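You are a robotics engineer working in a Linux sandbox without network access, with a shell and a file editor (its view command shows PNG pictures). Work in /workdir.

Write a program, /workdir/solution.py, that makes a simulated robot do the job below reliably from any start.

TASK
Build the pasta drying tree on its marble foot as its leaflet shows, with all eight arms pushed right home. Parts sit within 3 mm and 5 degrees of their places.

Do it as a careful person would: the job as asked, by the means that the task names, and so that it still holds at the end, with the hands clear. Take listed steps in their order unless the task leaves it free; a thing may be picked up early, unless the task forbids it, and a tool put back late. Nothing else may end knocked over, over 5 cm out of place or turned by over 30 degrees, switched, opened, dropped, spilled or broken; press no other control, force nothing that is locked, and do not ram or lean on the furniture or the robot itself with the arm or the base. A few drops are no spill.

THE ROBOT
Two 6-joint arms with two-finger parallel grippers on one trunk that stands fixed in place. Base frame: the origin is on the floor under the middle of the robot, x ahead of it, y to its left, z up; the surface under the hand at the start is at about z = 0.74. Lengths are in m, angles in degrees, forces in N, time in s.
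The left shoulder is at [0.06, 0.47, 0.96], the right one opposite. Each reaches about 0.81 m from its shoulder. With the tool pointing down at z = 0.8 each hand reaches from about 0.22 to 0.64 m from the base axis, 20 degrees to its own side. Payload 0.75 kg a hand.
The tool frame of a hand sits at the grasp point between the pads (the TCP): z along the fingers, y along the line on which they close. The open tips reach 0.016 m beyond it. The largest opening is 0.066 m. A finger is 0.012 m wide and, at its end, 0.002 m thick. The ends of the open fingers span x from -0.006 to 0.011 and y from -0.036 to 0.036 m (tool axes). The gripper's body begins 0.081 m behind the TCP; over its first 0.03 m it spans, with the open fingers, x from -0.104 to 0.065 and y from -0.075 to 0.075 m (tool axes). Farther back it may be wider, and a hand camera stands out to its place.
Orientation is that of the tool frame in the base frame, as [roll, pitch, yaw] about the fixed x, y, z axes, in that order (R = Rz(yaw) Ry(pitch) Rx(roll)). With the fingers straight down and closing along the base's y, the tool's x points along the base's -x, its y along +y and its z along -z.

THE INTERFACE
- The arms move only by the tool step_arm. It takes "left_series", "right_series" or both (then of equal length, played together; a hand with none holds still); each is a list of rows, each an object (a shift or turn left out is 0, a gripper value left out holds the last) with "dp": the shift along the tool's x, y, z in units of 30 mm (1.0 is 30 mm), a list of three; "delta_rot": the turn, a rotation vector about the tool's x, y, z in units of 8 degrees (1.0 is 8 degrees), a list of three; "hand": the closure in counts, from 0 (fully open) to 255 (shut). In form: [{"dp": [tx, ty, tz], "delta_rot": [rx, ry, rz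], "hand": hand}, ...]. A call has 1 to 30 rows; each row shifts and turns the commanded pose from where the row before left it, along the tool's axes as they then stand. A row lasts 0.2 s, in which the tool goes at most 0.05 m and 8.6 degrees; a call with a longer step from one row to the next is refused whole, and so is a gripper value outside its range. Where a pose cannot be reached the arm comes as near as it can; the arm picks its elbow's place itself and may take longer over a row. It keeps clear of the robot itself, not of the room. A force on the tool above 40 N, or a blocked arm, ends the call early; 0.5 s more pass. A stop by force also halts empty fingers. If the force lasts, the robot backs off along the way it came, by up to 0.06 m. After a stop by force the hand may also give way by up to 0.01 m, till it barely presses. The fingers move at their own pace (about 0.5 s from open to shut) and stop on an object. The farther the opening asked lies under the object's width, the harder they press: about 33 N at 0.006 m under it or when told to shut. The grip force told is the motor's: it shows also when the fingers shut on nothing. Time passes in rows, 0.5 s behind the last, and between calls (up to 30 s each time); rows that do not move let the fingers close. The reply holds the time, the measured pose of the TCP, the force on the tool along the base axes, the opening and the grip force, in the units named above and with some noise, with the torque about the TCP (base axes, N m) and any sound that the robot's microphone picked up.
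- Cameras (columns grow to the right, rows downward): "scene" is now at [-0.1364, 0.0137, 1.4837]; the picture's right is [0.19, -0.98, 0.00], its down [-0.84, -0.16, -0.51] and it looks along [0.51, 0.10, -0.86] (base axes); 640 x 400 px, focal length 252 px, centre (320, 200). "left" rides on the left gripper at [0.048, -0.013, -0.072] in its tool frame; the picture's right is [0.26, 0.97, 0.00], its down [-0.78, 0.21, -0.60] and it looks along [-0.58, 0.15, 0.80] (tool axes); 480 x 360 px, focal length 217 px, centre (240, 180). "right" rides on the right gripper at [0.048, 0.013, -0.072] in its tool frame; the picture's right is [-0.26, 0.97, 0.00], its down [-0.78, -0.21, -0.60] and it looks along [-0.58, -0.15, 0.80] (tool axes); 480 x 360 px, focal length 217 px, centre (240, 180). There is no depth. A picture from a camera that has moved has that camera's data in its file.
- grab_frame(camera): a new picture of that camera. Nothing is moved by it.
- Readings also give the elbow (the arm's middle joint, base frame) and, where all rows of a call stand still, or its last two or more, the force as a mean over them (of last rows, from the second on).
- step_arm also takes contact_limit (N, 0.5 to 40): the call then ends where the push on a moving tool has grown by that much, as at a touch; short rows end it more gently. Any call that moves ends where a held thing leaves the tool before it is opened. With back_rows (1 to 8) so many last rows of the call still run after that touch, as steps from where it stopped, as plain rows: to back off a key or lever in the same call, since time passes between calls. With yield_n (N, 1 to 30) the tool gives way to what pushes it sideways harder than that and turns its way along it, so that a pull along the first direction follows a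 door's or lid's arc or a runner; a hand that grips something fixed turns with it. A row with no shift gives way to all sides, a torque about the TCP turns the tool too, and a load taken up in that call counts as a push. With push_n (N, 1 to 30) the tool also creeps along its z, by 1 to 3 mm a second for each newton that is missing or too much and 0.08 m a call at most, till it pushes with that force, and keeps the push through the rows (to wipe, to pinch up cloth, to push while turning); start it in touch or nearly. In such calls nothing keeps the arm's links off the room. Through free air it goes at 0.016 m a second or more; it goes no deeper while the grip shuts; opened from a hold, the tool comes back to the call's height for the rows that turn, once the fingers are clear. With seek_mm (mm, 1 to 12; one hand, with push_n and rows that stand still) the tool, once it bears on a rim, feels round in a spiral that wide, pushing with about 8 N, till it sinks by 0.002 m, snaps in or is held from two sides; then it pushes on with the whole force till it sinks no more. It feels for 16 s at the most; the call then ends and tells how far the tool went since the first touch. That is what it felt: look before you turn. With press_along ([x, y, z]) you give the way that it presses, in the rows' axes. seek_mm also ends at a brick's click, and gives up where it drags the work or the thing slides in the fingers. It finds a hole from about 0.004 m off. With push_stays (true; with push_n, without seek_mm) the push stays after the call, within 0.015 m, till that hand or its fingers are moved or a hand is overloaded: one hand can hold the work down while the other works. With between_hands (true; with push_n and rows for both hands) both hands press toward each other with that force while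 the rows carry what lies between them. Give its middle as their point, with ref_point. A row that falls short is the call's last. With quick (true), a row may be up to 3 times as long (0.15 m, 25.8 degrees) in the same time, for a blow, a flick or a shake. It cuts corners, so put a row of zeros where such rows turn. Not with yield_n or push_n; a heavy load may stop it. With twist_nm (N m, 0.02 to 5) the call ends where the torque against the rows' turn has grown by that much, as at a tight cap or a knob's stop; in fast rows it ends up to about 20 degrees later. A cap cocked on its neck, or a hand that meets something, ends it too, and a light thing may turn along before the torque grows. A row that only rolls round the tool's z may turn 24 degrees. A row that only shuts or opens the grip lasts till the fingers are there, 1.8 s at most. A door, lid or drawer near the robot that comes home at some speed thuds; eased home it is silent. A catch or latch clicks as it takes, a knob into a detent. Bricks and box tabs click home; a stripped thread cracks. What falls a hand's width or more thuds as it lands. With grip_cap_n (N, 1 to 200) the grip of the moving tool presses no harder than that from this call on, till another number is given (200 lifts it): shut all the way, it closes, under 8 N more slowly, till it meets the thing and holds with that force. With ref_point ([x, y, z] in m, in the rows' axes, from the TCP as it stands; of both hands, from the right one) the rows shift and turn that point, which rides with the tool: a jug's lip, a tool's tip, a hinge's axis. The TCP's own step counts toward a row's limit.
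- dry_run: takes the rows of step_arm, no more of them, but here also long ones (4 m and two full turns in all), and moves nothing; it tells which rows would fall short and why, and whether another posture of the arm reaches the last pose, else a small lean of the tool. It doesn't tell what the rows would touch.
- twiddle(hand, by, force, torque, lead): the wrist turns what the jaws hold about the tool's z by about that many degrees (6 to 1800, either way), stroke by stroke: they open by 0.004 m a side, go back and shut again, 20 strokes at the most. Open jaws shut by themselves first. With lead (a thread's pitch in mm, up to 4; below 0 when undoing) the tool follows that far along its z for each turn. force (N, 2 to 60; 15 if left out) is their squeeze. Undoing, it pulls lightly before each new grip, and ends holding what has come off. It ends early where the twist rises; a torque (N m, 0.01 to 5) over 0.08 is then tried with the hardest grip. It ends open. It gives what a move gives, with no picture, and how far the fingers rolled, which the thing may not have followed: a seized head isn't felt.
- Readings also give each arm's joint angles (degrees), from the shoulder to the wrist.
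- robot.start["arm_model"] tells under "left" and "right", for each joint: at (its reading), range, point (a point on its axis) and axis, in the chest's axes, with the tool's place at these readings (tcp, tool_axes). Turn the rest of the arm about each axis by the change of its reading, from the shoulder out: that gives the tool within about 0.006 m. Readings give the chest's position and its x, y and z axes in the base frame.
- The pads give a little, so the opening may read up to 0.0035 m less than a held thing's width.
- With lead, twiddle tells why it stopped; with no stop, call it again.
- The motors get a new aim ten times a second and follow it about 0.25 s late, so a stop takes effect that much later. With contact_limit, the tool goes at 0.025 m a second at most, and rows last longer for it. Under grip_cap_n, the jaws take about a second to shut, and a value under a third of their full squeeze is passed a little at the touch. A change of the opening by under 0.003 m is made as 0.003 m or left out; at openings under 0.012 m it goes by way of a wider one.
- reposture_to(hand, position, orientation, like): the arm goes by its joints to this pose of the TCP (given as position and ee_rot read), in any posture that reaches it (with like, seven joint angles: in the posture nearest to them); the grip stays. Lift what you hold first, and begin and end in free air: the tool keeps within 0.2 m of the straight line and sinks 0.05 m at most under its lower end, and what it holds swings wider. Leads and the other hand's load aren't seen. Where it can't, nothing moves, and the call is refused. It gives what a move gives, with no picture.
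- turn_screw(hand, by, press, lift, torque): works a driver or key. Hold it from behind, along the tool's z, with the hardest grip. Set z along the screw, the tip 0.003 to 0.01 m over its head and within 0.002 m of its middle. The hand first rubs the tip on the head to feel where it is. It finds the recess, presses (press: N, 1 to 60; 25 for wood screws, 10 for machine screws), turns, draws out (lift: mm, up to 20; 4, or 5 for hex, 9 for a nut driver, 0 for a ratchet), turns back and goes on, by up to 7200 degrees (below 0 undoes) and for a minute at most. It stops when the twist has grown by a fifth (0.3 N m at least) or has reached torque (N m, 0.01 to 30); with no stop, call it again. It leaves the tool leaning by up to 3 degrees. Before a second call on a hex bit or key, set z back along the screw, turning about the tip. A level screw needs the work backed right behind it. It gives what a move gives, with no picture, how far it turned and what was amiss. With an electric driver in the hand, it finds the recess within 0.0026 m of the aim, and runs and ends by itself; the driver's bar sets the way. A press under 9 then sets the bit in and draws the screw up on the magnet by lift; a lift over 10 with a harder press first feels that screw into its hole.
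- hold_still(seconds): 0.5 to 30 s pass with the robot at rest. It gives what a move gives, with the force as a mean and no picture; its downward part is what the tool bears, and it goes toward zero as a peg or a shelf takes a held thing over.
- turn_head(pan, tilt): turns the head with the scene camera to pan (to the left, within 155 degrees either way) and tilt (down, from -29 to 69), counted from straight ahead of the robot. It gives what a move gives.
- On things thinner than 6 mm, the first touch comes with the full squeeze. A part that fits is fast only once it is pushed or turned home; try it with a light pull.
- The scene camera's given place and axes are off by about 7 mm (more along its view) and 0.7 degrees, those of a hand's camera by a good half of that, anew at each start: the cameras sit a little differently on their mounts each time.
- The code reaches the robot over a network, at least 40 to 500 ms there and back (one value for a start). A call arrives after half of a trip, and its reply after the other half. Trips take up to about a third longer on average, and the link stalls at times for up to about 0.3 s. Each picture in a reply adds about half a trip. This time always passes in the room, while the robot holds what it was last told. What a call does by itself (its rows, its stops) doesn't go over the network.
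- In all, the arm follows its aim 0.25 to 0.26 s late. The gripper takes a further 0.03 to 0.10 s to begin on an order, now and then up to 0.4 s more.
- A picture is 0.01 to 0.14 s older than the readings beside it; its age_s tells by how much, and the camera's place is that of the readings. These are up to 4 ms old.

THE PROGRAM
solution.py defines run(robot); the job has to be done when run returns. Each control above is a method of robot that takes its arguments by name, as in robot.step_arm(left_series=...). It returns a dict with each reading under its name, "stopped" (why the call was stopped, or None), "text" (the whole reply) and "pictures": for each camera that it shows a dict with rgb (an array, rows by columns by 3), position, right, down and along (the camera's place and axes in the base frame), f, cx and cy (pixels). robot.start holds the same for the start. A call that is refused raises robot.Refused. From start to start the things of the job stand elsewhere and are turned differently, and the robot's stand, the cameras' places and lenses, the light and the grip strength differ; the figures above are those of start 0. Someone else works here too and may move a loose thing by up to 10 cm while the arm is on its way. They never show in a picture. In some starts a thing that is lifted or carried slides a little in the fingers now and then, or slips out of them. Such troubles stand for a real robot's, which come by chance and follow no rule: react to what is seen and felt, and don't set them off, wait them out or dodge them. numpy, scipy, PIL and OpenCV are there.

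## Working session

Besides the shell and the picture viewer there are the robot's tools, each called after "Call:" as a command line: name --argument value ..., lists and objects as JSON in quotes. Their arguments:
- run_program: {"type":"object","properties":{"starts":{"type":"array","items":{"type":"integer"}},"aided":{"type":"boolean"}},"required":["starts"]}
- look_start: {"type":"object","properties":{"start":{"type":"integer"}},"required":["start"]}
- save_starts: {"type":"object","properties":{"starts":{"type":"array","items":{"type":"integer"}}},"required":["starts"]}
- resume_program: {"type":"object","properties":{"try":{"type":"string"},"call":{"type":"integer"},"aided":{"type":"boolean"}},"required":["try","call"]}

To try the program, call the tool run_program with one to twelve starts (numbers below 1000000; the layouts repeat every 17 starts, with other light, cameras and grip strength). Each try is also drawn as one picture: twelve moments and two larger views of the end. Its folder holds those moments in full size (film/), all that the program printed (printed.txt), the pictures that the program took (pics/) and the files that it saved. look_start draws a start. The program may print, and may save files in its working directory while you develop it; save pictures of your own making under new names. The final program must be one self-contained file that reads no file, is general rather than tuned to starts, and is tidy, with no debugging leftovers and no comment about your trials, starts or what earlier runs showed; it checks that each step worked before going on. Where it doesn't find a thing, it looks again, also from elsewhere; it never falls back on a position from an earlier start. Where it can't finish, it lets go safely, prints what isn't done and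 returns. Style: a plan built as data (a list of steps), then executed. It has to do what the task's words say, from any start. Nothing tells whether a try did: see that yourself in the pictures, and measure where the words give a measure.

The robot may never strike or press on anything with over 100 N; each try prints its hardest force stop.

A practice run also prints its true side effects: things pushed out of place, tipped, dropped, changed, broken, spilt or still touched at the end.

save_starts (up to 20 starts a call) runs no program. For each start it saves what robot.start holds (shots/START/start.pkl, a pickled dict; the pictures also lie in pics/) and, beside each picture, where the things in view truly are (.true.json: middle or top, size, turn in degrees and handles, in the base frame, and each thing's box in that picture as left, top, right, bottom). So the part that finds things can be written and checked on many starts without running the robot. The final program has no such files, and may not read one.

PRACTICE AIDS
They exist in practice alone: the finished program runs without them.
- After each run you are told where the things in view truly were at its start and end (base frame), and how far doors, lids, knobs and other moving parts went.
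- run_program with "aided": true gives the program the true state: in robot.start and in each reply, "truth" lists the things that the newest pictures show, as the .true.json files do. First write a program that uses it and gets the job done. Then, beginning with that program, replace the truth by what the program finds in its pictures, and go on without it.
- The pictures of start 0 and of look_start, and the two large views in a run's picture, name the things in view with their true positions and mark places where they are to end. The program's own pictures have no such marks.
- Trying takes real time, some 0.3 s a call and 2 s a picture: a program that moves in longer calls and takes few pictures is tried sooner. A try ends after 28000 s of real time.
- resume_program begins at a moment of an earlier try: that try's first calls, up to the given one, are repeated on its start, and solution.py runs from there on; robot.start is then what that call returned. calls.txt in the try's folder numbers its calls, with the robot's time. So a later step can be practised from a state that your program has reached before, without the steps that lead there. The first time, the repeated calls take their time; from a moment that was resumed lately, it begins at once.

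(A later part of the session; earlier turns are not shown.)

Call:
run_program --starts '[269,272,273,274,275,276,277,278,279,280,281,282]' --aided true

```text
start 269: the program ran to its end; ended at 1418 s after 760 calls; force stops 0; side effects: none; picture: runs/054_start269/film.png
truly, at the start (base frame, m): marble foot middle [0.543, 0.049, 0.76], turned -77.0 degrees; tall column middle [0.46, 0.291, 0.812], turned -79.0 degrees; dark hub middle [0.576, 0.352, 0.765], turned 170.0 degrees; short spacer middle [0.594, 0.257, 0.767], turned -32.0 degrees; teal hub middle [0.478, 0.194, 0.765], turned 51.0 degrees; ball finial middle [0.371, 0.295, 0.766], turned 179.0 degrees; drying arm middle [0.392, -0.175, 0.761], turned 0.0 degrees; drying arm middle [0.424, -0.189, 0.761], turned 0.0 degrees; drying arm middle [0.456, -0.204, 0.761], turned 0.0 degrees; drying arm middle [0.488, -0.218, 0.761], turned 0.0 degrees; drying arm middle [0.52, -0.232, 0.761], turned 0.0 degrees; drying arm middle [0.552, -0.246, 0.761], turned 0.0 degrees; drying arm middle [0.585, -0.26, 0.761], turned 0.0 degrees; drying arm middle [0.617, -0.274, 0.761], turned 0.0 degrees; arm rest middle [0.504, -0.225, 0.75], turned -114.0 degrees; leaflet middle [0.799, -0.17, 0.873], turned -90.0 degrees
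truly, at the end (base frame, m): marble foot middle [0.504, 0.083, 0.76], turned 57.0 degrees; tall column middle [0.504, 0.083, 0.838], turned 57.0 degrees; dark hub middle [0.504, 0.083, 0.921], turned -32.0 degrees; short spacer middle [0.505, 0.083, 0.959], turned -123.0 degrees; teal hub middle [0.505, 0.083, 0.997], turned -34.0 degrees; ball finial middle [0.505, 0.083, 1.034], turned -33.0 degrees; drying arm middle [0.583, 0.103, 0.919], turned -167.0 degrees; drying arm middle [0.485, 0.162, 0.919], turned -77.0 degrees; drying arm middle [0.425, 0.064, 0.919], turned 13.0 degrees; drying arm middle [0.524, 0.004, 0.919], turned 103.0 degrees; drying arm middle [0.571, 0.037, 0.995], turned 146.0 degrees; drying arm middle [0.55, 0.15, 0.995], turned -124.0 degrees; drying arm middle [0.437, 0.129, 0.995], turned -34.0 degrees; drying arm middle [0.459, 0.016, 0.995], turned 56.0 degrees
[257] trouble (push arm 1 of 4 home in the dark hub): the arm 6 does not go into its fit
[530] trouble (push arm 1 of 4 home in the teal hub): the arm 5 does not go into its fit
[546] trouble (push arm 1 of 4 home in the teal hub): the arm 5 does not go into its fit
[655] trouble (push arm 3 of 4 home in the teal hub): the arm 7 does not go into its fit
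[760] calls 760 pics 181 cpu 83

start 272: the program ran to its end; ended at 1175 s after 550 calls; force stops 0; side effects: none; picture: runs/054_start272/film.png
truly, at the start (base frame, m): marble foot middle [0.434, 0.022, 0.76], turned -101.0 degrees; tall column middle [0.329, 0.437, 0.812], turned -178.0 degrees; dark hub middle [0.468, 0.426, 0.765], turned -21.0 degrees; short spacer middle [0.449, 0.294, 0.767], turned -170.0 degrees; teal hub middle [0.396, 0.191, 0.765], turned -13.0 degrees; ball finial middle [0.563, 0.343, 0.766], turned -154.0 degrees; drying arm middle [0.291, -0.246, 0.761], turned -180.0 degrees; drying arm middle [0.326, -0.239, 0.761], turned -180.0 degrees; drying arm middle [0.36, -0.232, 0.761], turned -180.0 degrees; drying arm middle [0.394, -0.226, 0.761], turned -180.0 degrees; drying arm middle [0.429, -0.219, 0.761], turned -180.0 degrees; drying arm middle [0.463, -0.212, 0.761], turned -180.0 degrees; drying arm middle [0.497, -0.206, 0.761], turned -180.0 degrees; drying arm middle [0.532, -0.199, 0.761], turned -180.0 degrees; arm rest middle [0.411, -0.222, 0.75], turned -79.0 degrees; leaflet middle [0.699, -0.17, 0.873], turned -90.0 degrees
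truly, at the end (base frame, m): marble foot middle [0.429, 0.003, 0.76], turned -43.0 degrees; tall column middle [0.429, 0.003, 0.838], turned -43.0 degrees; dark hub middle [0.429, 0.003, 0.921], turned 137.0 degrees; short spacer middle [0.429, 0.003, 0.959], turned -133.0 degrees; teal hub middle [0.429, 0.003, 0.997], turned 136.0 degrees; ball finial middle [0.429, 0.003, 1.034], turned 136.0 degrees; drying arm middle [0.51, 0.008, 0.919], turned -178.0 degrees; drying arm middle [0.424, 0.084, 0.919], turned 0.0 degrees; drying arm middle [0.347, -0.002, 0.919], turned 3.0 degrees; drying arm middle [0.434, -0.078, 0.919], turned 93.0 degrees; drying arm middle [0.486, -0.055, 0.995], turned 135.0 degrees; drying arm middle [0.486, 0.06, 0.995], turned -135.0 degrees; drying arm middle [0.371, 0.06, 0.995], turned -45.0 degrees; drying arm middle [0.372, -0.055, 0.995], turned 46.0 degrees
[38] trouble (bring the foot within reach): the foot was not seen where it should be
[550] calls 550 pics 132 cpu 67

start 273: the program ran to its end; ended at 1425 s after 658 calls; force stops 0; side effects: none; picture: runs/054_start273/film.png
truly, at the start (base frame, m): marble foot middle [0.497, -0.041, 0.76], turned -116.0 degrees; tall column middle [0.452, 0.168, 0.812], turned 16.0 degrees; dark hub middle [0.373, 0.223, 0.765], turned 135.0 degrees; short spacer middle [0.511, 0.27, 0.767], turned -82.0 degrees; teal hub middle [0.346, -0.082, 0.765], turned 19.0 degrees; ball finial middle [0.452, 0.345, 0.766], turned 19.0 degrees; drying arm middle [0.364, -0.307, 0.761], turned 0.0 degrees; drying arm middle [0.398, -0.302, 0.761], turned 0.0 degrees; drying arm middle [0.433, -0.297, 0.761], turned 0.0 degrees; drying arm middle [0.467,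 -0.292, 0.761], turned 0.0 degrees; drying arm middle [0.502, -0.286, 0.761], turned 0.0 degrees; drying arm middle [0.537, -0.281, 0.761], turned 0.0 degrees; drying arm middle [0.571, -0.276, 0.761], turned 0.0 degrees; drying arm middle [0.606, -0.271, 0.761], turned 0.0 degrees; arm rest middle [0.485, -0.289, 0.75], turned -82.0 degrees; leaflet middle [0.749, -0.22, 0.873], turned -90.0 degrees
truly, at the end (base frame, m): marble foot middle [0.421, -0.011, 0.76], turned -45.0 degrees; tall column middle [0.421, -0.011, 0.838], turned 135.0 degrees; dark hub middle [0.421, -0.011, 0.921], turned -45.0 degrees; short spacer middle [0.422, -0.01, 0.959], turned -45.0 degrees; teal hub middle [0.421, -0.01, 0.997], turned 45.0 degrees; ball finial middle [0.421, -0.01, 1.034], turned 45.0 degrees; drying arm middle [0.503, -0.008, 0.919], turned -179.0 degrees; drying arm middle [0.419, 0.071, 0.919], turned -89.0 degrees; drying arm middle [0.339, -0.012, 0.919], turned 1.0 degrees; drying arm middle [0.423, -0.092, 0.919], turned 91.0 degrees; drying arm middle [0.478, -0.069, 0.995], turned 134.0 degrees; drying arm middle [0.479, 0.047, 0.995], turned -135.0 degrees; drying arm middle [0.365, 0.048, 0.995], turned -46.0 degrees; drying arm middle [0.363, -0.066, 0.995], turned 129.0 degrees
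[97] trouble (put the dark hub on the column): the dark hub slipped in the left hand
[613] trouble (put the finial on the teal hub): the finial does not go into its fit
[625] trouble (put the finial on the teal hub): the finial does not go into its fit
[638] trouble (put the finial on the teal hub): the finial does not go into its fit
[658] calls 658 pics 141 cpu 72

start 274: the program ran to its end; ended at 1344 s after 557 calls; force stops 0; side effects: none; picture: runs/054_start274/film.png
truly, at the start (base frame, m): marble foot middle [0.437, 0.084, 0.76], turned -116.0 degrees; tall column middle [0.584, 0.178, 0.812], turned -52.0 degrees; dark hub middle [0.422, 0.32, 0.765], turned 42.0 degrees; short spacer middle [0.498, 0.39, 0.767], turned -93.0 degrees; teal hub middle [0.546, 0.29, 0.765], turned 43.0 degrees; ball finial middle [0.4, 0.226, 0.766], turned 70.0 degrees; drying arm middle [0.352, -0.114, 0.761], turned 0.0 degrees; drying arm middle [0.386, -0.124, 0.761], turned 0.0 degrees; drying arm middle [0.419, -0.133, 0.761], turned 0.0 degrees; drying arm middle [0.453, -0.143, 0.761], turned 0.0 degrees; drying arm middle [0.487, -0.152, 0.761], turned 0.0 degrees; drying arm middle [0.521, -0.161, 0.761], turned 0.0 degrees; drying arm middle [0.554, -0.171, 0.761], turned 0.0 degrees; drying arm middle [0.588, -0.18, 0.761], turned 0.0 degrees; arm rest middle [0.47, -0.147, 0.75], turned -106.0 degrees
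truly, at the end (base frame, m): marble foot middle [0.436, 0.084, 0.76], turned -30.0 degrees; tall column middle [0.436, 0.084, 0.838], turned 59.0 degrees; dark hub middle [0.437, 0.084, 0.921], turned 59.0 degrees; short spacer middle [0.437, 0.084, 0.959], turned 58.0 degrees; teal hub middle [0.437, 0.084, 0.997], turned 147.0 degrees; ball finial middle [0.437, 0.084, 1.034], turned -33.0 degrees; drying arm middle [0.516, 0.105, 0.919], turned -166.0 degrees; drying arm middle [0.415, 0.163, 0.919], turned -76.0 degrees; drying arm middle [0.358, 0.062, 0.919], turned 14.0 degrees; drying arm middle [0.458, 0.005, 0.919], turned 104.0 degrees; drying arm middle [0.505, 0.039, 0.995], turned 147.0 degrees; drying arm middle [0.482, 0.152, 0.995], turned -123.0 degrees; drying arm middle [0.368, 0.126, 0.995], turned -32.0 degrees; drying arm middle [0.392, 0.016, 0.995], turned 57.0 degrees
[557] calls 557 pics 128 cpu 68

start 275: the program ran to its end; ended at 1335 s after 591 calls; force stops 0; side effects: none; picture: runs/054_start275/film.png
truly, at the start (base frame, m): marble foot middle [0.411, 0.025, 0.76], turned -116.0 degrees; tall column middle [0.372, 0.262, 0.812], turned -9.0 degrees; dark hub middle [0.263, 0.369, 0.765], turned 145.0 degrees; short spacer middle [0.33, 0.177, 0.767], turned 122.0 degrees; teal hub middle [0.461, 0.332, 0.765], turned 152.0 degrees; ball finial middle [0.22, 0.211, 0.766], turned 97.0 degrees; drying arm middle [0.237, -0.288, 0.761], turned 0.0 degrees; drying arm middle [0.27, -0.275, 0.761], turned 0.0 degrees; drying arm middle [0.302, -0.263, 0.761], turned 0.0 degrees; drying arm middle [0.335, -0.25, 0.761], turned 0.0 degrees; drying arm middle [0.368, -0.238, 0.761], turned 0.0 degrees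; drying arm middle [0.4, -0.225, 0.761], turned 0.0 degrees; drying arm middle [0.433, -0.213, 0.761], turned 0.0 degrees; drying arm middle [0.466, -0.2, 0.761], turned 0.0 degrees; arm rest middle [0.351, -0.244, 0.75], turned -69.0 degrees; leaflet middle [0.638, -0.175, 0.873], turned -92.0 degrees
truly, at the end (base frame, m): marble foot middle [0.366, 0.028, 0.76], turned -46.0 degrees; tall column middle [0.366, 0.028, 0.838], turned 44.0 degrees; dark hub middle [0.366, 0.028, 0.921], turned -45.0 degrees; short spacer middle [0.366, 0.028, 0.959], turned 45.0 degrees; teal hub middle [0.366, 0.028, 0.997], turned -135.0 degrees; ball finial middle [0.366, 0.028, 1.034], turned 44.0 degrees; drying arm middle [0.447, 0.03, 0.919], turned -180.0 degrees; drying arm middle [0.364, 0.109, 0.919], turned -90.0 degrees; drying arm middle [0.284, 0.026, 0.919], turned 1.0 degrees; drying arm middle [0.368, -0.053, 0.919], turned 91.0 degrees; drying arm middle [0.423, -0.031, 0.995], turned 134.0 degrees; drying arm middle [0.425, 0.084, 0.995], turned -136.0 degrees; drying arm middle [0.31, 0.087, 0.995], turned -46.0 degrees; drying arm middle [0.308, -0.029, 0.995], turned 45.0 degrees; arm rest middle [0.348, -0.245, 0.75], turned -70.0 degrees
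[591] calls 591 pics 131 cpu 65

start 276: the program ran to its end; ended at 1252 s after 607 calls; force stops 0; side effects: none; picture: runs/054_start276/film.png
truly, at the start (base frame, m): marble foot middle [0.485, -0.086, 0.76], turned -107.0 degrees; tall column middle [0.397, 0.189, 0.812], turned 42.0 degrees; dark hub middle [0.495, 0.241, 0.765], turned -64.0 degrees; short spacer middle [0.434, 0.36, 0.767], turned 117.0 degrees; teal hub middle [0.438, 0.073, 0.765], turned 178.0 degrees; ball finial middle [0.336, 0.049, 0.766], turned 24.0 degrees; drying arm middle [0.359, -0.309, 0.761], turned 0.0 degrees; drying arm middle [0.394, -0.309, 0.761], turned 0.0 degrees; drying arm middle [0.429, -0.308, 0.761], turned 0.0 degrees; drying arm middle [0.464, -0.307, 0.761], turned 0.0 degrees; drying arm middle [0.499, -0.306, 0.761], turned 0.0 degrees; drying arm middle [0.534, -0.305, 0.761], turned 0.0 degrees; drying arm middle [0.569, -0.305, 0.761], turned 0.0 degrees; drying arm middle [0.604, -0.304, 0.761], turned 0.0 degrees; arm rest middle [0.481, -0.307, 0.75], turned -89.0 degrees
truly, at the end (base frame, m): marble foot middle [0.429, -0.001, 0.76], turned -40.0 degrees; tall column middle [0.429, -0.001, 0.838], turned 50.0 degrees; dark hub middle [0.429, -0.001, 0.921], turned -39.0 degrees; short spacer middle [0.429, -0.001, 0.959], turned 141.0 degrees; teal hub middle [0.429, -0.001, 0.997], turned 141.0 degrees; ball finial middle [0.429, -0.001, 1.034], turned -39.0 degrees; drying arm middle [0.51, 0.01, 0.919], turned -173.0 degrees; drying arm middle [0.418, 0.08, 0.919], turned -83.0 degrees; drying arm middle [0.348, -0.012, 0.919], turned 7.0 degrees; drying arm middle [0.44, -0.082, 0.919], turned -176.0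 degrees; drying arm middle [0.491, -0.054, 0.995], turned -135.0 degrees; drying arm middle [0.482, 0.061, 0.995], turned -45.0 degrees; drying arm middle [0.366, 0.051, 0.995], turned -39.0 degrees; drying arm middle [0.377, -0.064, 0.995], turned 51.0 degrees
[553] trouble (push arm 4 of 4 home in the teal hub): the arm 2 does not go into its fit
[607] calls 607 pics 136 cpu 70

start 277: the program ran to its end; ended at 1336 s after 661 calls; force stops 0; side effects: none; picture: runs/054_start277/film.png
truly, at the start (base frame, m): marble foot middle [0.421, -0.003, 0.76], turned 179.0 degrees; tall column middle [0.567, -0.003, 0.812], turned -67.0 degrees; dark hub middle [0.427, 0.343, 0.765], turned -118.0 degrees; short spacer middle [0.302, 0.192, 0.767], turned 3.0 degrees; teal hub middle [0.452, 0.211, 0.765], turned -26.0 degrees; ball finial middle [0.297, 0.299, 0.766], turned 116.0 degrees; drying arm middle [0.301, -0.182, 0.761], turned 0.0 degrees; drying arm middle [0.336, -0.183, 0.761], turned 0.0 degrees; drying arm middle [0.371, -0.185, 0.761], turned 0.0 degrees; drying arm middle [0.406, -0.187, 0.761], turned 0.0 degrees; drying arm middle [0.441, -0.189, 0.761], turned 0.0 degrees; drying arm middle [0.476, -0.191, 0.761], turned 0.0 degrees; drying arm middle [0.511, -0.192, 0.761], turned 0.0 degrees; drying arm middle [0.546, -0.194, 0.761], turned 0.0 degrees; arm rest middle [0.424, -0.188, 0.75], turned -93.0 degrees; leaflet middle [0.715, -0.225, 0.873], turned -89.0 degrees
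truly, at the end (base frame, m): marble foot middle [0.37, 0.032, 0.76], turned -41.0 degrees; tall column middle [0.37, 0.032, 0.838], turned 139.0 degrees; dark hub middle [0.37, 0.032, 0.921], turned 48.0 degrees; short spacer middle [0.37, 0.032, 0.959], turned 47.0 degrees; teal hub middle [0.37, 0.032, 0.997], turned 47.0 degrees; ball finial middle [0.37, 0.032, 1.034], turned 47.0 degrees; drying arm middle [0.451, 0.039, 0.919], turned -176.0 degrees; drying arm middle [0.364, 0.113, 0.919], turned -86.0 degrees; drying arm middle [0.288, 0.026, 0.919], turned 4.0 degrees; drying arm middle [0.376, -0.049, 0.919], turned 94.0 degrees; drying arm middle [0.428, -0.024, 0.995], turned 137.0 degrees; drying arm middle [0.425, 0.092, 0.995], turned -133.0 degrees; drying arm middle [0.309, 0.086, 0.995], turned -42.0 degrees; drying arm middle [0.314, -0.026, 0.995], turned 47.0 degrees
[113] trouble (put the column on the foot): the column could not be taken as it lay
[495] trouble (push arm 2 of 4 home in the teal hub): the arm 2 does not go into its fit
[642] trouble (put the finial on the teal hub): the finial does not go into its fit
[661] calls 661 pics 150 cpu 72

start 278: the program ran to its end; ended at 1143 s after 567 calls; force stops 0; side effects: none; picture: runs/054_start278/film.png
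truly, at the start (base frame, m): marble foot middle [0.385, 0.021, 0.76], turned -90.0 degrees; tall column middle [0.459, 0.196, 0.812], turned -146.0 degrees; dark hub middle [0.533, -0.007, 0.765], turned 164.0 degrees; short spacer middle [0.436, 0.314, 0.767], turned 58.0 degrees; teal hub middle [0.53, 0.114, 0.765], turned -104.0 degrees; ball finial middle [0.543, 0.317, 0.766], turned 117.0 degrees; drying arm middle [0.284, -0.232, 0.761], turned 0.0 degrees; drying arm middle [0.319, -0.234, 0.761], turned 0.0 degrees; drying arm middle [0.354, -0.236, 0.761], turned 0.0 degrees; drying arm middle [0.389, -0.237, 0.761], turned 0.0 degrees; drying arm middle [0.424, -0.239, 0.761], turned 0.0 degrees; drying arm middle [0.459, -0.24, 0.761], turned 0.0 degrees; drying arm middle [0.494, -0.242, 0.761], turned 0.0 degrees; drying arm middle [0.529, -0.243, 0.761], turned 0.0 degrees; arm rest middle [0.406, -0.238, 0.75], turned -93.0 degrees; leaflet middle [0.694, -0.177, 0.873], turned -89.0 degrees
truly, at the end (base frame, m): marble foot middle [0.401, 0.039, 0.76], turned 53.0 degrees; tall column middle [0.401, 0.039, 0.838], turned -128.0 degrees; dark hub middle [0.401, 0.039, 0.921], turned -39.0 degrees; short spacer middle [0.401, 0.039, 0.959], turned -130.0 degrees; teal hub middle [0.401, 0.039, 0.997], turned 50.0 degrees; ball finial middle [0.401, 0.039, 1.034], turned 50.0 degrees; drying arm middle [0.482, 0.05, 0.919], turned -173.0 degrees; drying arm middle [0.39, 0.12, 0.919], turned -83.0 degrees; drying arm middle [0.321, 0.028, 0.919], turned 7.0 degrees; drying arm middle [0.412, -0.042, 0.919], turned 97.0 degrees; drying arm middle [0.463, -0.014, 0.995], turned 140.0 degrees; drying arm middle [0.454, 0.101, 0.995], turned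 -130.0 degrees; drying arm middle [0.339, 0.091, 0.995], turned -40.0 degrees; drying arm middle [0.348, -0.023, 0.995], turned 49.0 degrees
[567] calls 567 pics 125 cpu 64

start 279: the program ran to its end; ended at 1225 s after 620 calls; force stops 0; side effects: none; picture: runs/054_start279/film.png
truly, at the start (base frame, m): marble foot middle [0.32, -0.057, 0.76], turned -83.0 degrees; tall column middle [0.38, 0.242, 0.812], turned -6.0 degrees; dark hub middle [0.277, 0.326, 0.765], turned 88.0 degrees; short spacer middle [0.498, 0.088, 0.767], turned 150.0 degrees; teal hub middle [0.331, 0.13, 0.765], turned 128.0 degrees; ball finial middle [0.238, 0.121, 0.766], turned -81.0 degrees; drying arm middle [0.248, -0.308, 0.761], turned 0.0 degrees; drying arm middle [0.283, -0.31, 0.761], turned 0.0 degrees; drying arm middle [0.318, -0.313, 0.761], turned 0.0 degrees; drying arm middle [0.353, -0.316, 0.761], turned 0.0 degrees; drying arm middle [0.388, -0.319, 0.761], turned 0.0 degrees; drying arm middle [0.423, -0.321, 0.761], turned 0.0 degrees; drying arm middle [0.458, -0.324, 0.761], turned 0.0 degrees; drying arm middle [0.492, -0.327, 0.761], turned 0.0 degrees; arm rest middle [0.37, -0.317, 0.75], turned -94.0 degrees; leaflet middle [0.654, -0.279, 0.873], turned -90.0 degrees
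truly, at the end (base frame, m): marble foot middle [0.328, -0.051, 0.76], turned 36.0 degrees; tall column middle [0.328, -0.051, 0.838], turned 126.0 degrees; dark hub middle [0.328, -0.051, 0.921], turned -143.0 degrees; short spacer middle [0.328, -0.051, 0.959], turned 37.0 degrees; teal hub middle [0.329, -0.051, 0.997], turned 127.0 degrees; ball finial middle [0.329, -0.051, 1.034], turned 37.0 degrees; drying arm middle [0.41, -0.06, 0.919], turned 88.0 degrees; drying arm middle [0.337, 0.03, 0.919], turned -97.0 degrees; drying arm middle [0.247, -0.042, 0.919], turned -7.0 degrees; drying arm middle [0.319, -0.132, 0.919], turned 83.0 degrees; drying arm middle [0.378, -0.116, 0.995], turned 127.0 degrees; drying arm middle [0.394, -0.002, 0.995], turned -143.0 degrees; drying arm middle [0.282, 0.015, 0.995], turned -54.0 degrees; drying arm middle [0.263, -0.099, 0.995], turned 37.0 degrees; arm rest middle [0.377, -0.32, 0.75], turned -95.0 degrees
[113] trouble (put the dark hub on the column): the dark hub is turned another way
[620] calls 620 pics 137 cpu 72

start 280: the program ran to its end; ended at 1414 s after 616 calls; force stops 0; side effects: none; picture: runs/054_start280/film.png
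truly, at the start (base frame, m): marble foot middle [0.385, -0.126, 0.76], turned -154.0 degrees; tall column middle [0.524, 0.3, 0.812], turned -17.0 degrees; dark hub middle [0.325, 0.267, 0.765], turned 166.0 degrees; short spacer middle [0.514, 0.115, 0.767], turned -25.0 degrees; teal hub middle [0.515, 0.028, 0.765], turned 176.0 degrees; ball finial middle [0.509, 0.225, 0.766], turned -60.0 degrees; drying arm middle [0.318, -0.359, 0.761], turned 0.0 degrees; drying arm middle [0.353, -0.36, 0.761], turned 0.0 degrees; drying arm middle [0.388, -0.361, 0.761], turned 0.0 degrees; drying arm middle [0.423, -0.361, 0.761], turned 0.0 degrees; drying arm middle [0.458, -0.362, 0.761], turned 0.0 degrees; drying arm middle [0.493, -0.363, 0.761], turned 0.0 degrees; drying arm middle [0.528, -0.363, 0.761], turned 0.0 degrees; drying arm middle [0.563, -0.364, 0.761], turned 0.0 degrees; arm rest middle [0.44, -0.362, 0.75], turned -91.0 degrees; leaflet middle [0.701, 0.16, 0.873], turned 90.0 degrees
truly, at the end (base frame, m): marble foot middle [0.373, -0.036, 0.76], turned -49.0 degrees; tall column middle [0.373, -0.036, 0.838], turned 40.0 degrees; dark hub middle [0.373, -0.036, 0.921], turned -49.0 degrees; short spacer middle [0.373, -0.037, 0.959], turned 41.0 degrees; teal hub middle [0.373, -0.037, 0.997], turned -140.0 degrees; ball finial middle [0.373, -0.037, 1.034], turned -140.0 degrees; drying arm middle [0.454, -0.04, 0.919], turned 176.0 degrees; drying arm middle [0.377, 0.045, 0.919], turned -94.0 degrees; drying arm middle [0.29, -0.032, 0.919], turned -4.0 degrees; drying arm middle [0.369, -0.118, 0.919], turned 86.0 degrees; drying arm middle [0.425, -0.099, 0.995], turned 130.0 degrees; drying arm middle [0.436, 0.015, 0.995],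 turned -140.0 degrees; drying arm middle [0.321, 0.026, 0.995], turned -50.0 degrees; drying arm middle [0.31, -0.088, 0.995], turned 40.0 degrees; arm rest middle [0.439, -0.362, 0.75], turned -92.0 degrees
[616] calls 616 pics 136 cpu 70

start 281: the program ran to its end; ended at 1160 s after 589 calls; force stops 0; side effects: none; picture: runs/054_start281/film.png
truly, at the start (base frame, m): marble foot middle [0.528, -0.201, 0.76], turned 156.0 degrees; tall column middle [0.541, -0.041, 0.812], turned -84.0 degrees; dark hub middle [0.578, 0.095, 0.765], turned -117.0 degrees; short spacer middle [0.43, 0.268, 0.767], turned -32.0 degrees; teal hub middle [0.46, 0.118, 0.765], turned -74.0 degrees; ball finial middle [0.635, 0.297, 0.766], turned 76.0 degrees; drying arm middle [0.365, -0.41, 0.761], turned 0.0 degrees; drying arm middle [0.4, -0.411, 0.761], turned 0.0 degrees; drying arm middle [0.435, -0.412, 0.761], turned 0.0 degrees; drying arm middle [0.47, -0.413, 0.761], turned 0.0 degrees; drying arm middle [0.505, -0.414, 0.761], turned 0.0 degrees; drying arm middle [0.54, -0.416, 0.761], turned 0.0 degrees; drying arm middle [0.575, -0.417, 0.761], turned 0.0 degrees; drying arm middle [0.61, -0.418, 0.761], turned 0.0 degrees; arm rest middle [0.488, -0.414, 0.75], turned -92.0 degrees
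truly, at the end (base frame, m): marble foot middle [0.422, -0.011, 0.76], turned -40.0 degrees; tall column middle [0.422, -0.011, 0.838], turned 50.0 degrees; dark hub middle [0.422, -0.011, 0.921], turned -40.0 degrees; short spacer middle [0.422, -0.011, 0.959], turned 49.0 degrees; teal hub middle [0.422, -0.011, 0.997], turned -41.0 degrees; ball finial middle [0.422, -0.011, 1.034], turned 49.0 degrees; drying arm middle [0.503, -0.002, 0.919], turned -174.0 degrees; drying arm middle [0.413, 0.07, 0.919], turned -84.0 degrees; drying arm middle [0.341, -0.02, 0.919], turned 5.0 degrees; drying arm middle [0.431, -0.092, 0.919], turned 96.0 degrees; drying arm middle [0.483, -0.065, 0.995], turned 139.0 degrees; drying arm middle [0.476, 0.05, 0.995], turned -131.0 degrees; drying arm middle [0.362, 0.043, 0.995], turned -41.0 degrees; drying arm middle [0.368, -0.071, 0.995], turned 49.0 degrees; arm rest middle [0.487, -0.413, 0.75], turned -92.0 degrees
[28] trouble (make room for the tree): the left arm can't reach a pose
[589] calls 589 pics 135 cpu 71

start 282: the program ran to its end; ended at 1167 s after 571 calls; force stops 0; side effects: none; picture: runs/054_start282/film.png
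truly, at the start (base frame, m): marble foot middle [0.592, 0.084, 0.76], turned 7.0 degrees; tall column middle [0.539, 0.215, 0.812], turned -3.0 degrees; dark hub middle [0.43, 0.099, 0.765], turned -98.0 degrees; short spacer middle [0.591, 0.31, 0.767], turned -44.0 degrees; teal hub middle [0.686, 0.382, 0.765], turned 150.0 degrees; ball finial middle [0.488, 0.406, 0.766], turned 172.0 degrees; drying arm middle [0.457, -0.254, 0.761], turned 0.0 degrees; drying arm middle [0.491, -0.262, 0.761], turned 0.0 degrees; drying arm middle [0.525, -0.269, 0.761], turned 0.0 degrees; drying arm middle [0.559, -0.276, 0.761], turned 0.0 degrees; drying arm middle [0.594, -0.283, 0.761], turned 0.0 degrees; drying arm middle [0.628, -0.29, 0.761], turned 0.0 degrees; drying arm middle [0.662, -0.297, 0.761], turned 0.0 degrees; drying arm middle [0.696, -0.304, 0.761], turned 0.0 degrees
truly, at the end (base frame, m): marble foot middle [0.511, 0.075, 0.76], turned 150.0 degrees; tall column middle [0.511, 0.075, 0.838], turned 149.0 degrees; dark hub middle [0.511, 0.075, 0.921], turned -31.0 degrees; short spacer middle [0.511, 0.075, 0.959], turned -33.0 degrees; teal hub middle [0.512, 0.075, 0.997], turned 147.0 degrees; ball finial middle [0.512, 0.075, 1.034], turned -123.0 degrees; drying arm middle [0.59, 0.096, 0.919], turned -165.0 degrees; drying arm middle [0.49, 0.154, 0.919], turned -76.0 degrees; drying arm middle [0.432, 0.054, 0.919], turned 14.0 degrees; drying arm middle [0.532, -0.004, 0.919], turned 104.0 degrees; drying arm middle [0.579, 0.029, 0.995], turned 146.0 degrees; drying arm middle [0.555, 0.144, 0.995], turned -122.0 degrees; drying arm middle [0.443, 0.118, 0.995], turned -33.0 degrees; drying arm middle [0.467, 0.007, 0.995], turned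 143.0 degrees
[184] trouble (push arm 2 of 4 home in the dark hub): the arm 5 does not go into its fit
[571] calls 571 pics 134 cpu 66
```

```bash
cd /workdir && cat src/*.py > solution.py && python -c "import solution" && awk 'length>125{print FILENAME": "FNR": "length}' solution.py; grep -n -i -E "truth|debug|dbg|open\(|pickle|imwrite|trial|start [0-9]|TODO|import " solution.py; grep -n "#" solution.py | grep -v -- "-----"; md5sum solution.py; cp solution.py final_candidate_2.py; cat dev/endcheck.py
```

```text
6:from collections import Counter, namedtuple
7:from itertools import combinations, product, zip_longest
9:import cv2
10:import numpy as np
11:from scipy.sparse.csgraph import dijkstra
12:from scipy.spatial import ConvexHull
250:PLAY = 2.0  # degrees that a part can turn either way on its tenon
251:DROOP = 1.7  # degrees that an arm sinks in its hole
258:# rests: the tilts at which it can lie on a table; likenesses: other poses in which it looks much the same;
259:# grip: the height and the width at which it is gripped; first_hole: a hub's holes, in degrees from its tenon's faces
276:PAD = shift(-2 * MM, 0, 10 * MM)  # the middle of the finger pads, in the tool frame
277:APPROACH, LIFT = 75 * MM, 30 * MM  # the straight ways in to a grasp and up from it
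279:# A finger in the tool frame (mm, y outward from its pad): its hulls, and the edges that its camera sees.
327:        self.glare = cv2.erode(self.rgb.min(2), np.ones((5, 5))) > 243  # no edge can show here
329:        self.chance = 0.52  # the share of a shape's edges that may be found where it is not
544:    tints = ()  # the table top's colours as this camera has shown them
556:        self.end = shift(0, 0, -HALF_ARM * self.is_arm)  # the end that goes into the fit
559:        self.origin = self.gripped = None  # its pose in the room and in the hand when it was picked up
560:        self.absences = 0  # how often in a row it was not seen in its place
561:        self.sought = False  # whether it has been looked for since it was lost
562:        self.misses = self.presses = 0  # how often it failed to go in, and was pressed again
646:            return [(abs(tilt - 35) / 10 + (behind / 17) ** 2 + rise,  # held far from its middle, it sags
949:        inside &= (view.rgb[..., 1] < 245) | (paint > 0.5)  # glare hides the colour
1038:        self.load = self.gripped = None  # what it holds, and at which width
1179:        if self.linkage.read[2] < 43:  # near full stretch, a small miss is a large one in the joints
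1280:MISSES = 4  # after so many tries at its fit, a part is put down and gripped anew
1515:            blind = 4 * ramp(abs(rear[1] / rear[2]), 0.65, 0.85) * part.is_arm  # its rear end tells how far it slides
1655:        arm.linkage.parent.blur(spread(15, 0))  # the hands may be mistaken about each other, and so about the rack
1718:            if part.is_arm:  # the rim of its hole could be taken for its tip
1746:SPAN = 0.16  # the radius that the fitted arms sweep
1789:        brink = ramp(spots[:, 0] - self.table.front, 0.14, 0.08)  # an arm that slips here may fall off the table
1871:        if part.is_arm:  # however it has swung in the fingers, what it is laid on will level it
2143:        except Exception as trouble:  # whatever stops a step, the hands must not be left holding something
4769b1f7dde427091b680aa0560dcab4  solution.py
import sys,re,numpy as np
def wrap(a,p): return (a+p/2)%p-p/2
for line in open(sys.argv[1]):
    if not line.strip(): continue
    s,rest=line.split(':',1)
    v=[list(map(float,x.split())) for x in rest.split(';')]
    st=np.array(v[:6]); arms=np.array(v[6:])
    off=np.abs(st[:,:2]-st[0,:2]).max()*1e3
    dz=np.abs(st[:,2]-np.array([.76,.838,.921,.959,.997,1.034])).max()*1e3
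    yaw=wrap(st[:,3]-st[0,3],90)
    lo=arms[arms[:,2]<.96]; hi=arms[arms[:,2]>.96]
    d=[np.linalg.norm(lo[:,:2]-st[2,:2],axis=1)*1e3,np.linalg.norm(hi[:,:2]-st[4,:2],axis=1)*1e3]
    h=[np.degrees(np.arctan2(*(a[:,:2]-c[:2]).T[::-1])) for a,c in((lo,st[2]),(hi,st[4]))]
    print(s,len(lo),len(hi),'off %.0f dz %.0f'%(off,dz),'yaw',yaw.astype(int),'arm dist %.1f..%.1f'%(np.min(d),np.max(d)),
      'low-foot %.1f up-foot %.1f'%(np.abs(wrap(h[0]-st[0,3]-45,90)).max(),np.abs(wrap(h[1]-st[0,3],90)).max()))
```

```bash
cd /workdir && cat src/40_belief.py
```

```text
# ------------------------------------------------------------------ belief

class Belief:
    """A Kalman filter over a tree of frames: the arms' errors, the cameras and the parts."""

    def __init__(self):
        self.nodes, self.P = [], np.zeros((0, 0))

    def add(self, node):
        self.nodes.append(node)
        self.P = np.pad(self.P, (0, 6))
        return slice(len(self.P) - 6, len(self.P))

    def relative(self, node, other):
        """The pose of node in other's frame, and how it varies with the filter's state."""
        T, there = node.world(), other.world()
        axes = spatial(there[:3, :3], T[:3, 3])
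        return inverse(there) @ T, np.linalg.solve(axes, node.rates() - other.rates())

    def learn(self, node, other, T, information, pull=np.zeros(6)):
        """Takes in that node was measured at T in other's frame."""
        done = np.zeros(len(self.P))
        for _ in range(3):
            now, G = self.relative(node, other)
            gain = self.P @ G.T @ np.linalg.inv(np.eye(6) + information @ G @ self.P @ G.T)
            change = gain @ (information @ (gap(T, now) + G @ done) + pull)
            for each in self.nodes:
                each.correct((change - done)[each.states])
            done = change
        self.P -= gain @ information @ G @ self.P
        self.P = (self.P + self.P.T) / 2


class Node:
    """A frame whose pose on its parent is known with some doubt."""

    def __init__(self, belief, parent=None, T=np.eye(4), doubt=spread(0, 0)):
        self.belief, self.states = belief, belief.add(self)
        self.place(parent, T, doubt)

    def place(self, parent, T, doubt):
        self.parent, self.T = parent, T
        P = self.belief.P
        P[self.states], P[:, self.states] = 0, 0
        P[self.states, self.states] = doubt

    def blur(self, doubt):
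        self.belief.P[self.states, self.states] += doubt

    def hand_over(self, parent):
        """Hangs the frame on another parent without moving it."""
        self.T, G = self.belief.relative(self, parent)
        F = np.eye(len(self.belief.P))
        F[self.states] = G
        self.parent, self.belief.P = parent, F @ self.belief.P @ F.T

    def correct(self, change):
        self.T = nudge(self.T, change)

    def world(self):
        return self.T if self.parent is None else self.parent.world() @ self.T

    def own_rates(self):
        return spatial(self.parent.world()[:3, :3], self.world()[:3, 3])

    def rates(self):
        """The frame's twist in the world for a change in each of the filter's states."""
        if self.parent is None:
            return np.zeros((6, len(self.belief.P)))
        rates = self.parent.rates()
        rates[:, self.states] = self.own_rates()
        return rates

    @property
    def at(self):
        return self.world()[:3, 3]


class Camera(Node):
    tints = ()  # the table top's colours as this camera has shown them


class Part(Node):
    """A part: lost (no parent), loose in the room, in a hand, or fitted at a seat of its host."""

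    def __init__(self, belief, name, kind):
        super().__init__(belief)
        self.name, self.kind, self.shape = name, KINDS[kind], KINDS[kind].shape
        self.is_arm, self.skin = kind == "arm", skin(self.shape.hulls)
        self.width = self.kind.grip[1] * MM
        self.opening = 0.026 if self.is_arm else min(self.width + 0.032, 0.066)
        self.end = shift(0, 0, -HALF_ARM * self.is_arm)  # the end that goes into the fit
        self.depth = HOLE_DEPTH if self.is_arm else TENON
        self.slack, self.host, self.seat, self.home = spread(0, 0), None, None, False
        self.origin = self.gripped = None  # its pose in the room and in the hand when it was picked up
        self.absences = 0  # how often in a row it was not seen in its place
        self.sought = False  # whether it has been looked for since it was lost
        self.misses = self.presses = 0  # how often it failed to go in, and was pressed again

    @property
    def tip(self):
        return self.T @ self.end

    @property
    def may_have_fallen(self):
        return self.at.any() and len(self.kind.rests) > 1

    @property
    def askew(self):
        """Whether it lies loose other than as it was laid out."""
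        return self.slack[2, 2] > MM ** 2

    @property
    def swung(self):
        """Whether a held arm has swung so far in the fingers that the hand's camera sees little but its end."""
        return self.is_arm and slope_of(inverse(self.gripped) @ self.T) > 13

    def in_pads(self, mm, degrees):
        """The covariance of its pose in the hand, for these deviations about the finger pads."""
        lever = spatial(np.eye(3), PAD[:3, 3] - self.T[:3, 3])
        return lever @ spread(mm, degrees) @ lever.T

    def axial(self, mm, degrees):
        """The covariance of its pose, for these deviations along and about its own axis."""
        axes = np.kron(np.eye(2), self.T[:3, :3])
        return axes @ spread([0, 0, mm], [0, 0, degrees]) @ axes.T

    def put(self, parent, T, doubt, slack):
        """slack is how far it may turn out to have shifted there."""
        self.place(parent, T, doubt)
        self.slack = slack

    def as_gripped(self, slide=0.0):
        """Takes it to lie in the hand as it was gripped, but for this slide along its axis."""
        self.place(self.parent, self.gripped @ shift(0, 0, slide), self.in_pads([1, 2, 1], [3, 1.5, 3]))

    def lose(self):
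        """Gives up its place; its pose remains as a hint."""
        self.place(None, self.world(), spread(0, 0))
        self.host, self.home, self.sought, self.absences = None, False, False, 0

    def in_seat(self, mm, degrees):
        """The covariance of its pose on its host, for these deviations about its seated end."""
        lever = spatial(self.seat[:3, :3], self.seat[:3, :3] @ (self.end[:3, 3] + UP * self.depth / 2))
        return lever @ spread(mm, degrees) @ lever.T

    def play(self):
        return self.in_seat(0.4, [0.7, 0.7, PLAY])

    def reseat(self):
        pivot = self.end @ shift(UP * self.depth / 2)
        rest = self.seat @ pivot @ frame(about_y(DROOP * self.is_arm)) @ inverse(pivot)
        self.put(self.host, rest, self.play(), self.in_seat([2, 2, 6], 3))

    def rejoin(self):
        """Takes in that it sits on its host, although a hand holds it."""
        self.belief.learn(self, self.host, self.seat, np.linalg.inv(self.play()))

    def offset(self):
        """Its pose as seen from its seat."""
        return inverse(self.host.world() @ self.seat) @ self.world()

    def top_seats(self):
        return [frame(about_z(turn), UP * self.shape.height) for turn in (0, 90, 180, 270)]

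    def hole_seats(self):
        along = shift(self.shape.radius - HOLE_DEPTH + HALF_ARM, 0, HOLE_Z)
        return [frame(about_z(self.kind.first_hole + turn)) @ along @ LYING for turn in (0, 90, 180, 270)]

    def twins(self):
        """Turns that leave a loose arm looking the same, each with the drawback of gripping it after that."""
        if not self.is_arm or self.host:
            return [(0, np.eye(4))]
        axis = self.world()[:3, 2]
        ends = [about_z(heading(way)) @ about_y(np.arccos(way[2]) / DEG) for way in (axis, -axis)]
        return [(abs(roll) / 10, frame(self.world()[:3, :3].T @ R @ about_z(roll)))
                for R in ends for roll in (0, -15, 15, -30, 30)]

    def grasps(self):
        """Tool poses in the part's frame, each with its drawback."""
        if self.is_arm:
            return [(abs(tilt - 35) / 10 + (behind / 17) ** 2 + rise,  # held far from its middle, it sags
                     inverse(LYING) @ pointing([behind * MM, 0, rise * MM], 180, tilt) @ inverse(PAD))
                    for behind, tilt, rise in product((14, 21, 28, 40), (15, 25, 35, 45), (0, 4, 7))]
        sides = range(0, 360, 90 if self.kind.first_hole is None else 45)
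        return [(abs(tilt - 33) / 10 + 2 * (side % 90 == self.kind.first_hole),
                 pointing(UP * self.kind.grip[0] * MM, side, tilt) @ inverse(PAD))
                for side, tilt in product(sides, range(-35, 170, 10))]

    def below(self):
        """The parts that it stands on, from the foot up."""
        return [*self.host.below(), self.host] if self.host else []

    def rides_on(self, node):
        return self.parent is node or isinstance(self.parent, Part) and self.parent.rides_on(node)

    def hulls(self, T):
        return [carry(T @ self.world(), hull) for hull in self.shape.hulls]


class Linkage(Node):
    """An arm's six joints; its states are the errors of their readings."""

    UPPER, FORE, HAND = np.array([0.06, 0, 0.3]), 0.3, 0.2
    LOW, HIGH = np.array([-170, -100, 10, -172, 8, -172]), np.array([170, 66, 170, 172, 122, 172])

    def __init__(self, belief, base):
        super().__init__(belief, base, doubt=np.diag(np.array([1.2, 0.7, 0.7, 3, 2, 3]) * DEG) ** 2)
        self.read, self.errors = np.zeros(6), np.zeros(6)

    @classmethod
    def links(cls, q):
        """Axis and a point on it for each joint, and the tool's pose, from the shoulder."""
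        turret = about_z(q[0])
        fore = turret @ about_y(q[1] + q[2])
        elbow = turret @ about_y(q[1]) @ cls.UPPER
        wrist = elbow + fore[:, 2] * cls.FORE
        rolled = fore @ about_z(q[3])
        R = rolled @ about_y(q[4]) @ about_z(q[5])
        axes = np.array([UP, turret[:, 1], turret[:, 1], fore[:, 2], rolled[:, 1], R[:, 2]])
        points = np.array([0 * UP, 0 * UP, elbow, wrist, wrist, wrist])
        return axes, points, frame(R, wrist + R[:, 2] * cls.HAND)

    @classmethod
    def solve(cls, T):
        """Joint angles for a tool pose from the shoulder; None if it is out of reach."""
        wrist = T[:3, 3] - cls.HAND * T[:3, 2]
        upper, kink = np.linalg.norm(cls.UPPER), np.arctan2(cls.UPPER[0], cls.UPPER[2])
        cosine = (wrist @ wrist - upper ** 2 - cls.FORE ** 2) / (2 * upper * cls.FORE)
        if abs(cosine) > 1:
            return None
        bend = np.arccos(cosine)
        lean = np.arctan2(np.hypot(*wrist[:2]), wrist[2])
        lean -= np.arctan2(cls.FORE * np.sin(bend), upper + cls.FORE * cosine)
        M = (about_z(heading(wrist)) @ about_y((lean + bend) / DEG)).T @ T[:3, :3]
        return np.array([heading(wrist) * DEG, lean - kink, bend + kink, np.arctan2(M[1, 2], M[0, 2]),
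                         np.arccos(np.clip(M[2, 2], -1, 1)), np.arctan2(M[2, 1], -M[2, 0])]) / DEG

    def correct(self, change):
        self.errors = self.errors + change / DEG

    def world(self):
        return self.parent.world() @ self.links(self.read + self.errors)[2]

    def own_rates(self):
        axes, points, _ = self.links(self.read + self.errors)
        base = self.parent.world()
        axes = axes @ base[:3, :3].T
        return np.c_[np.cross(carry(base, points), axes), axes].T
```

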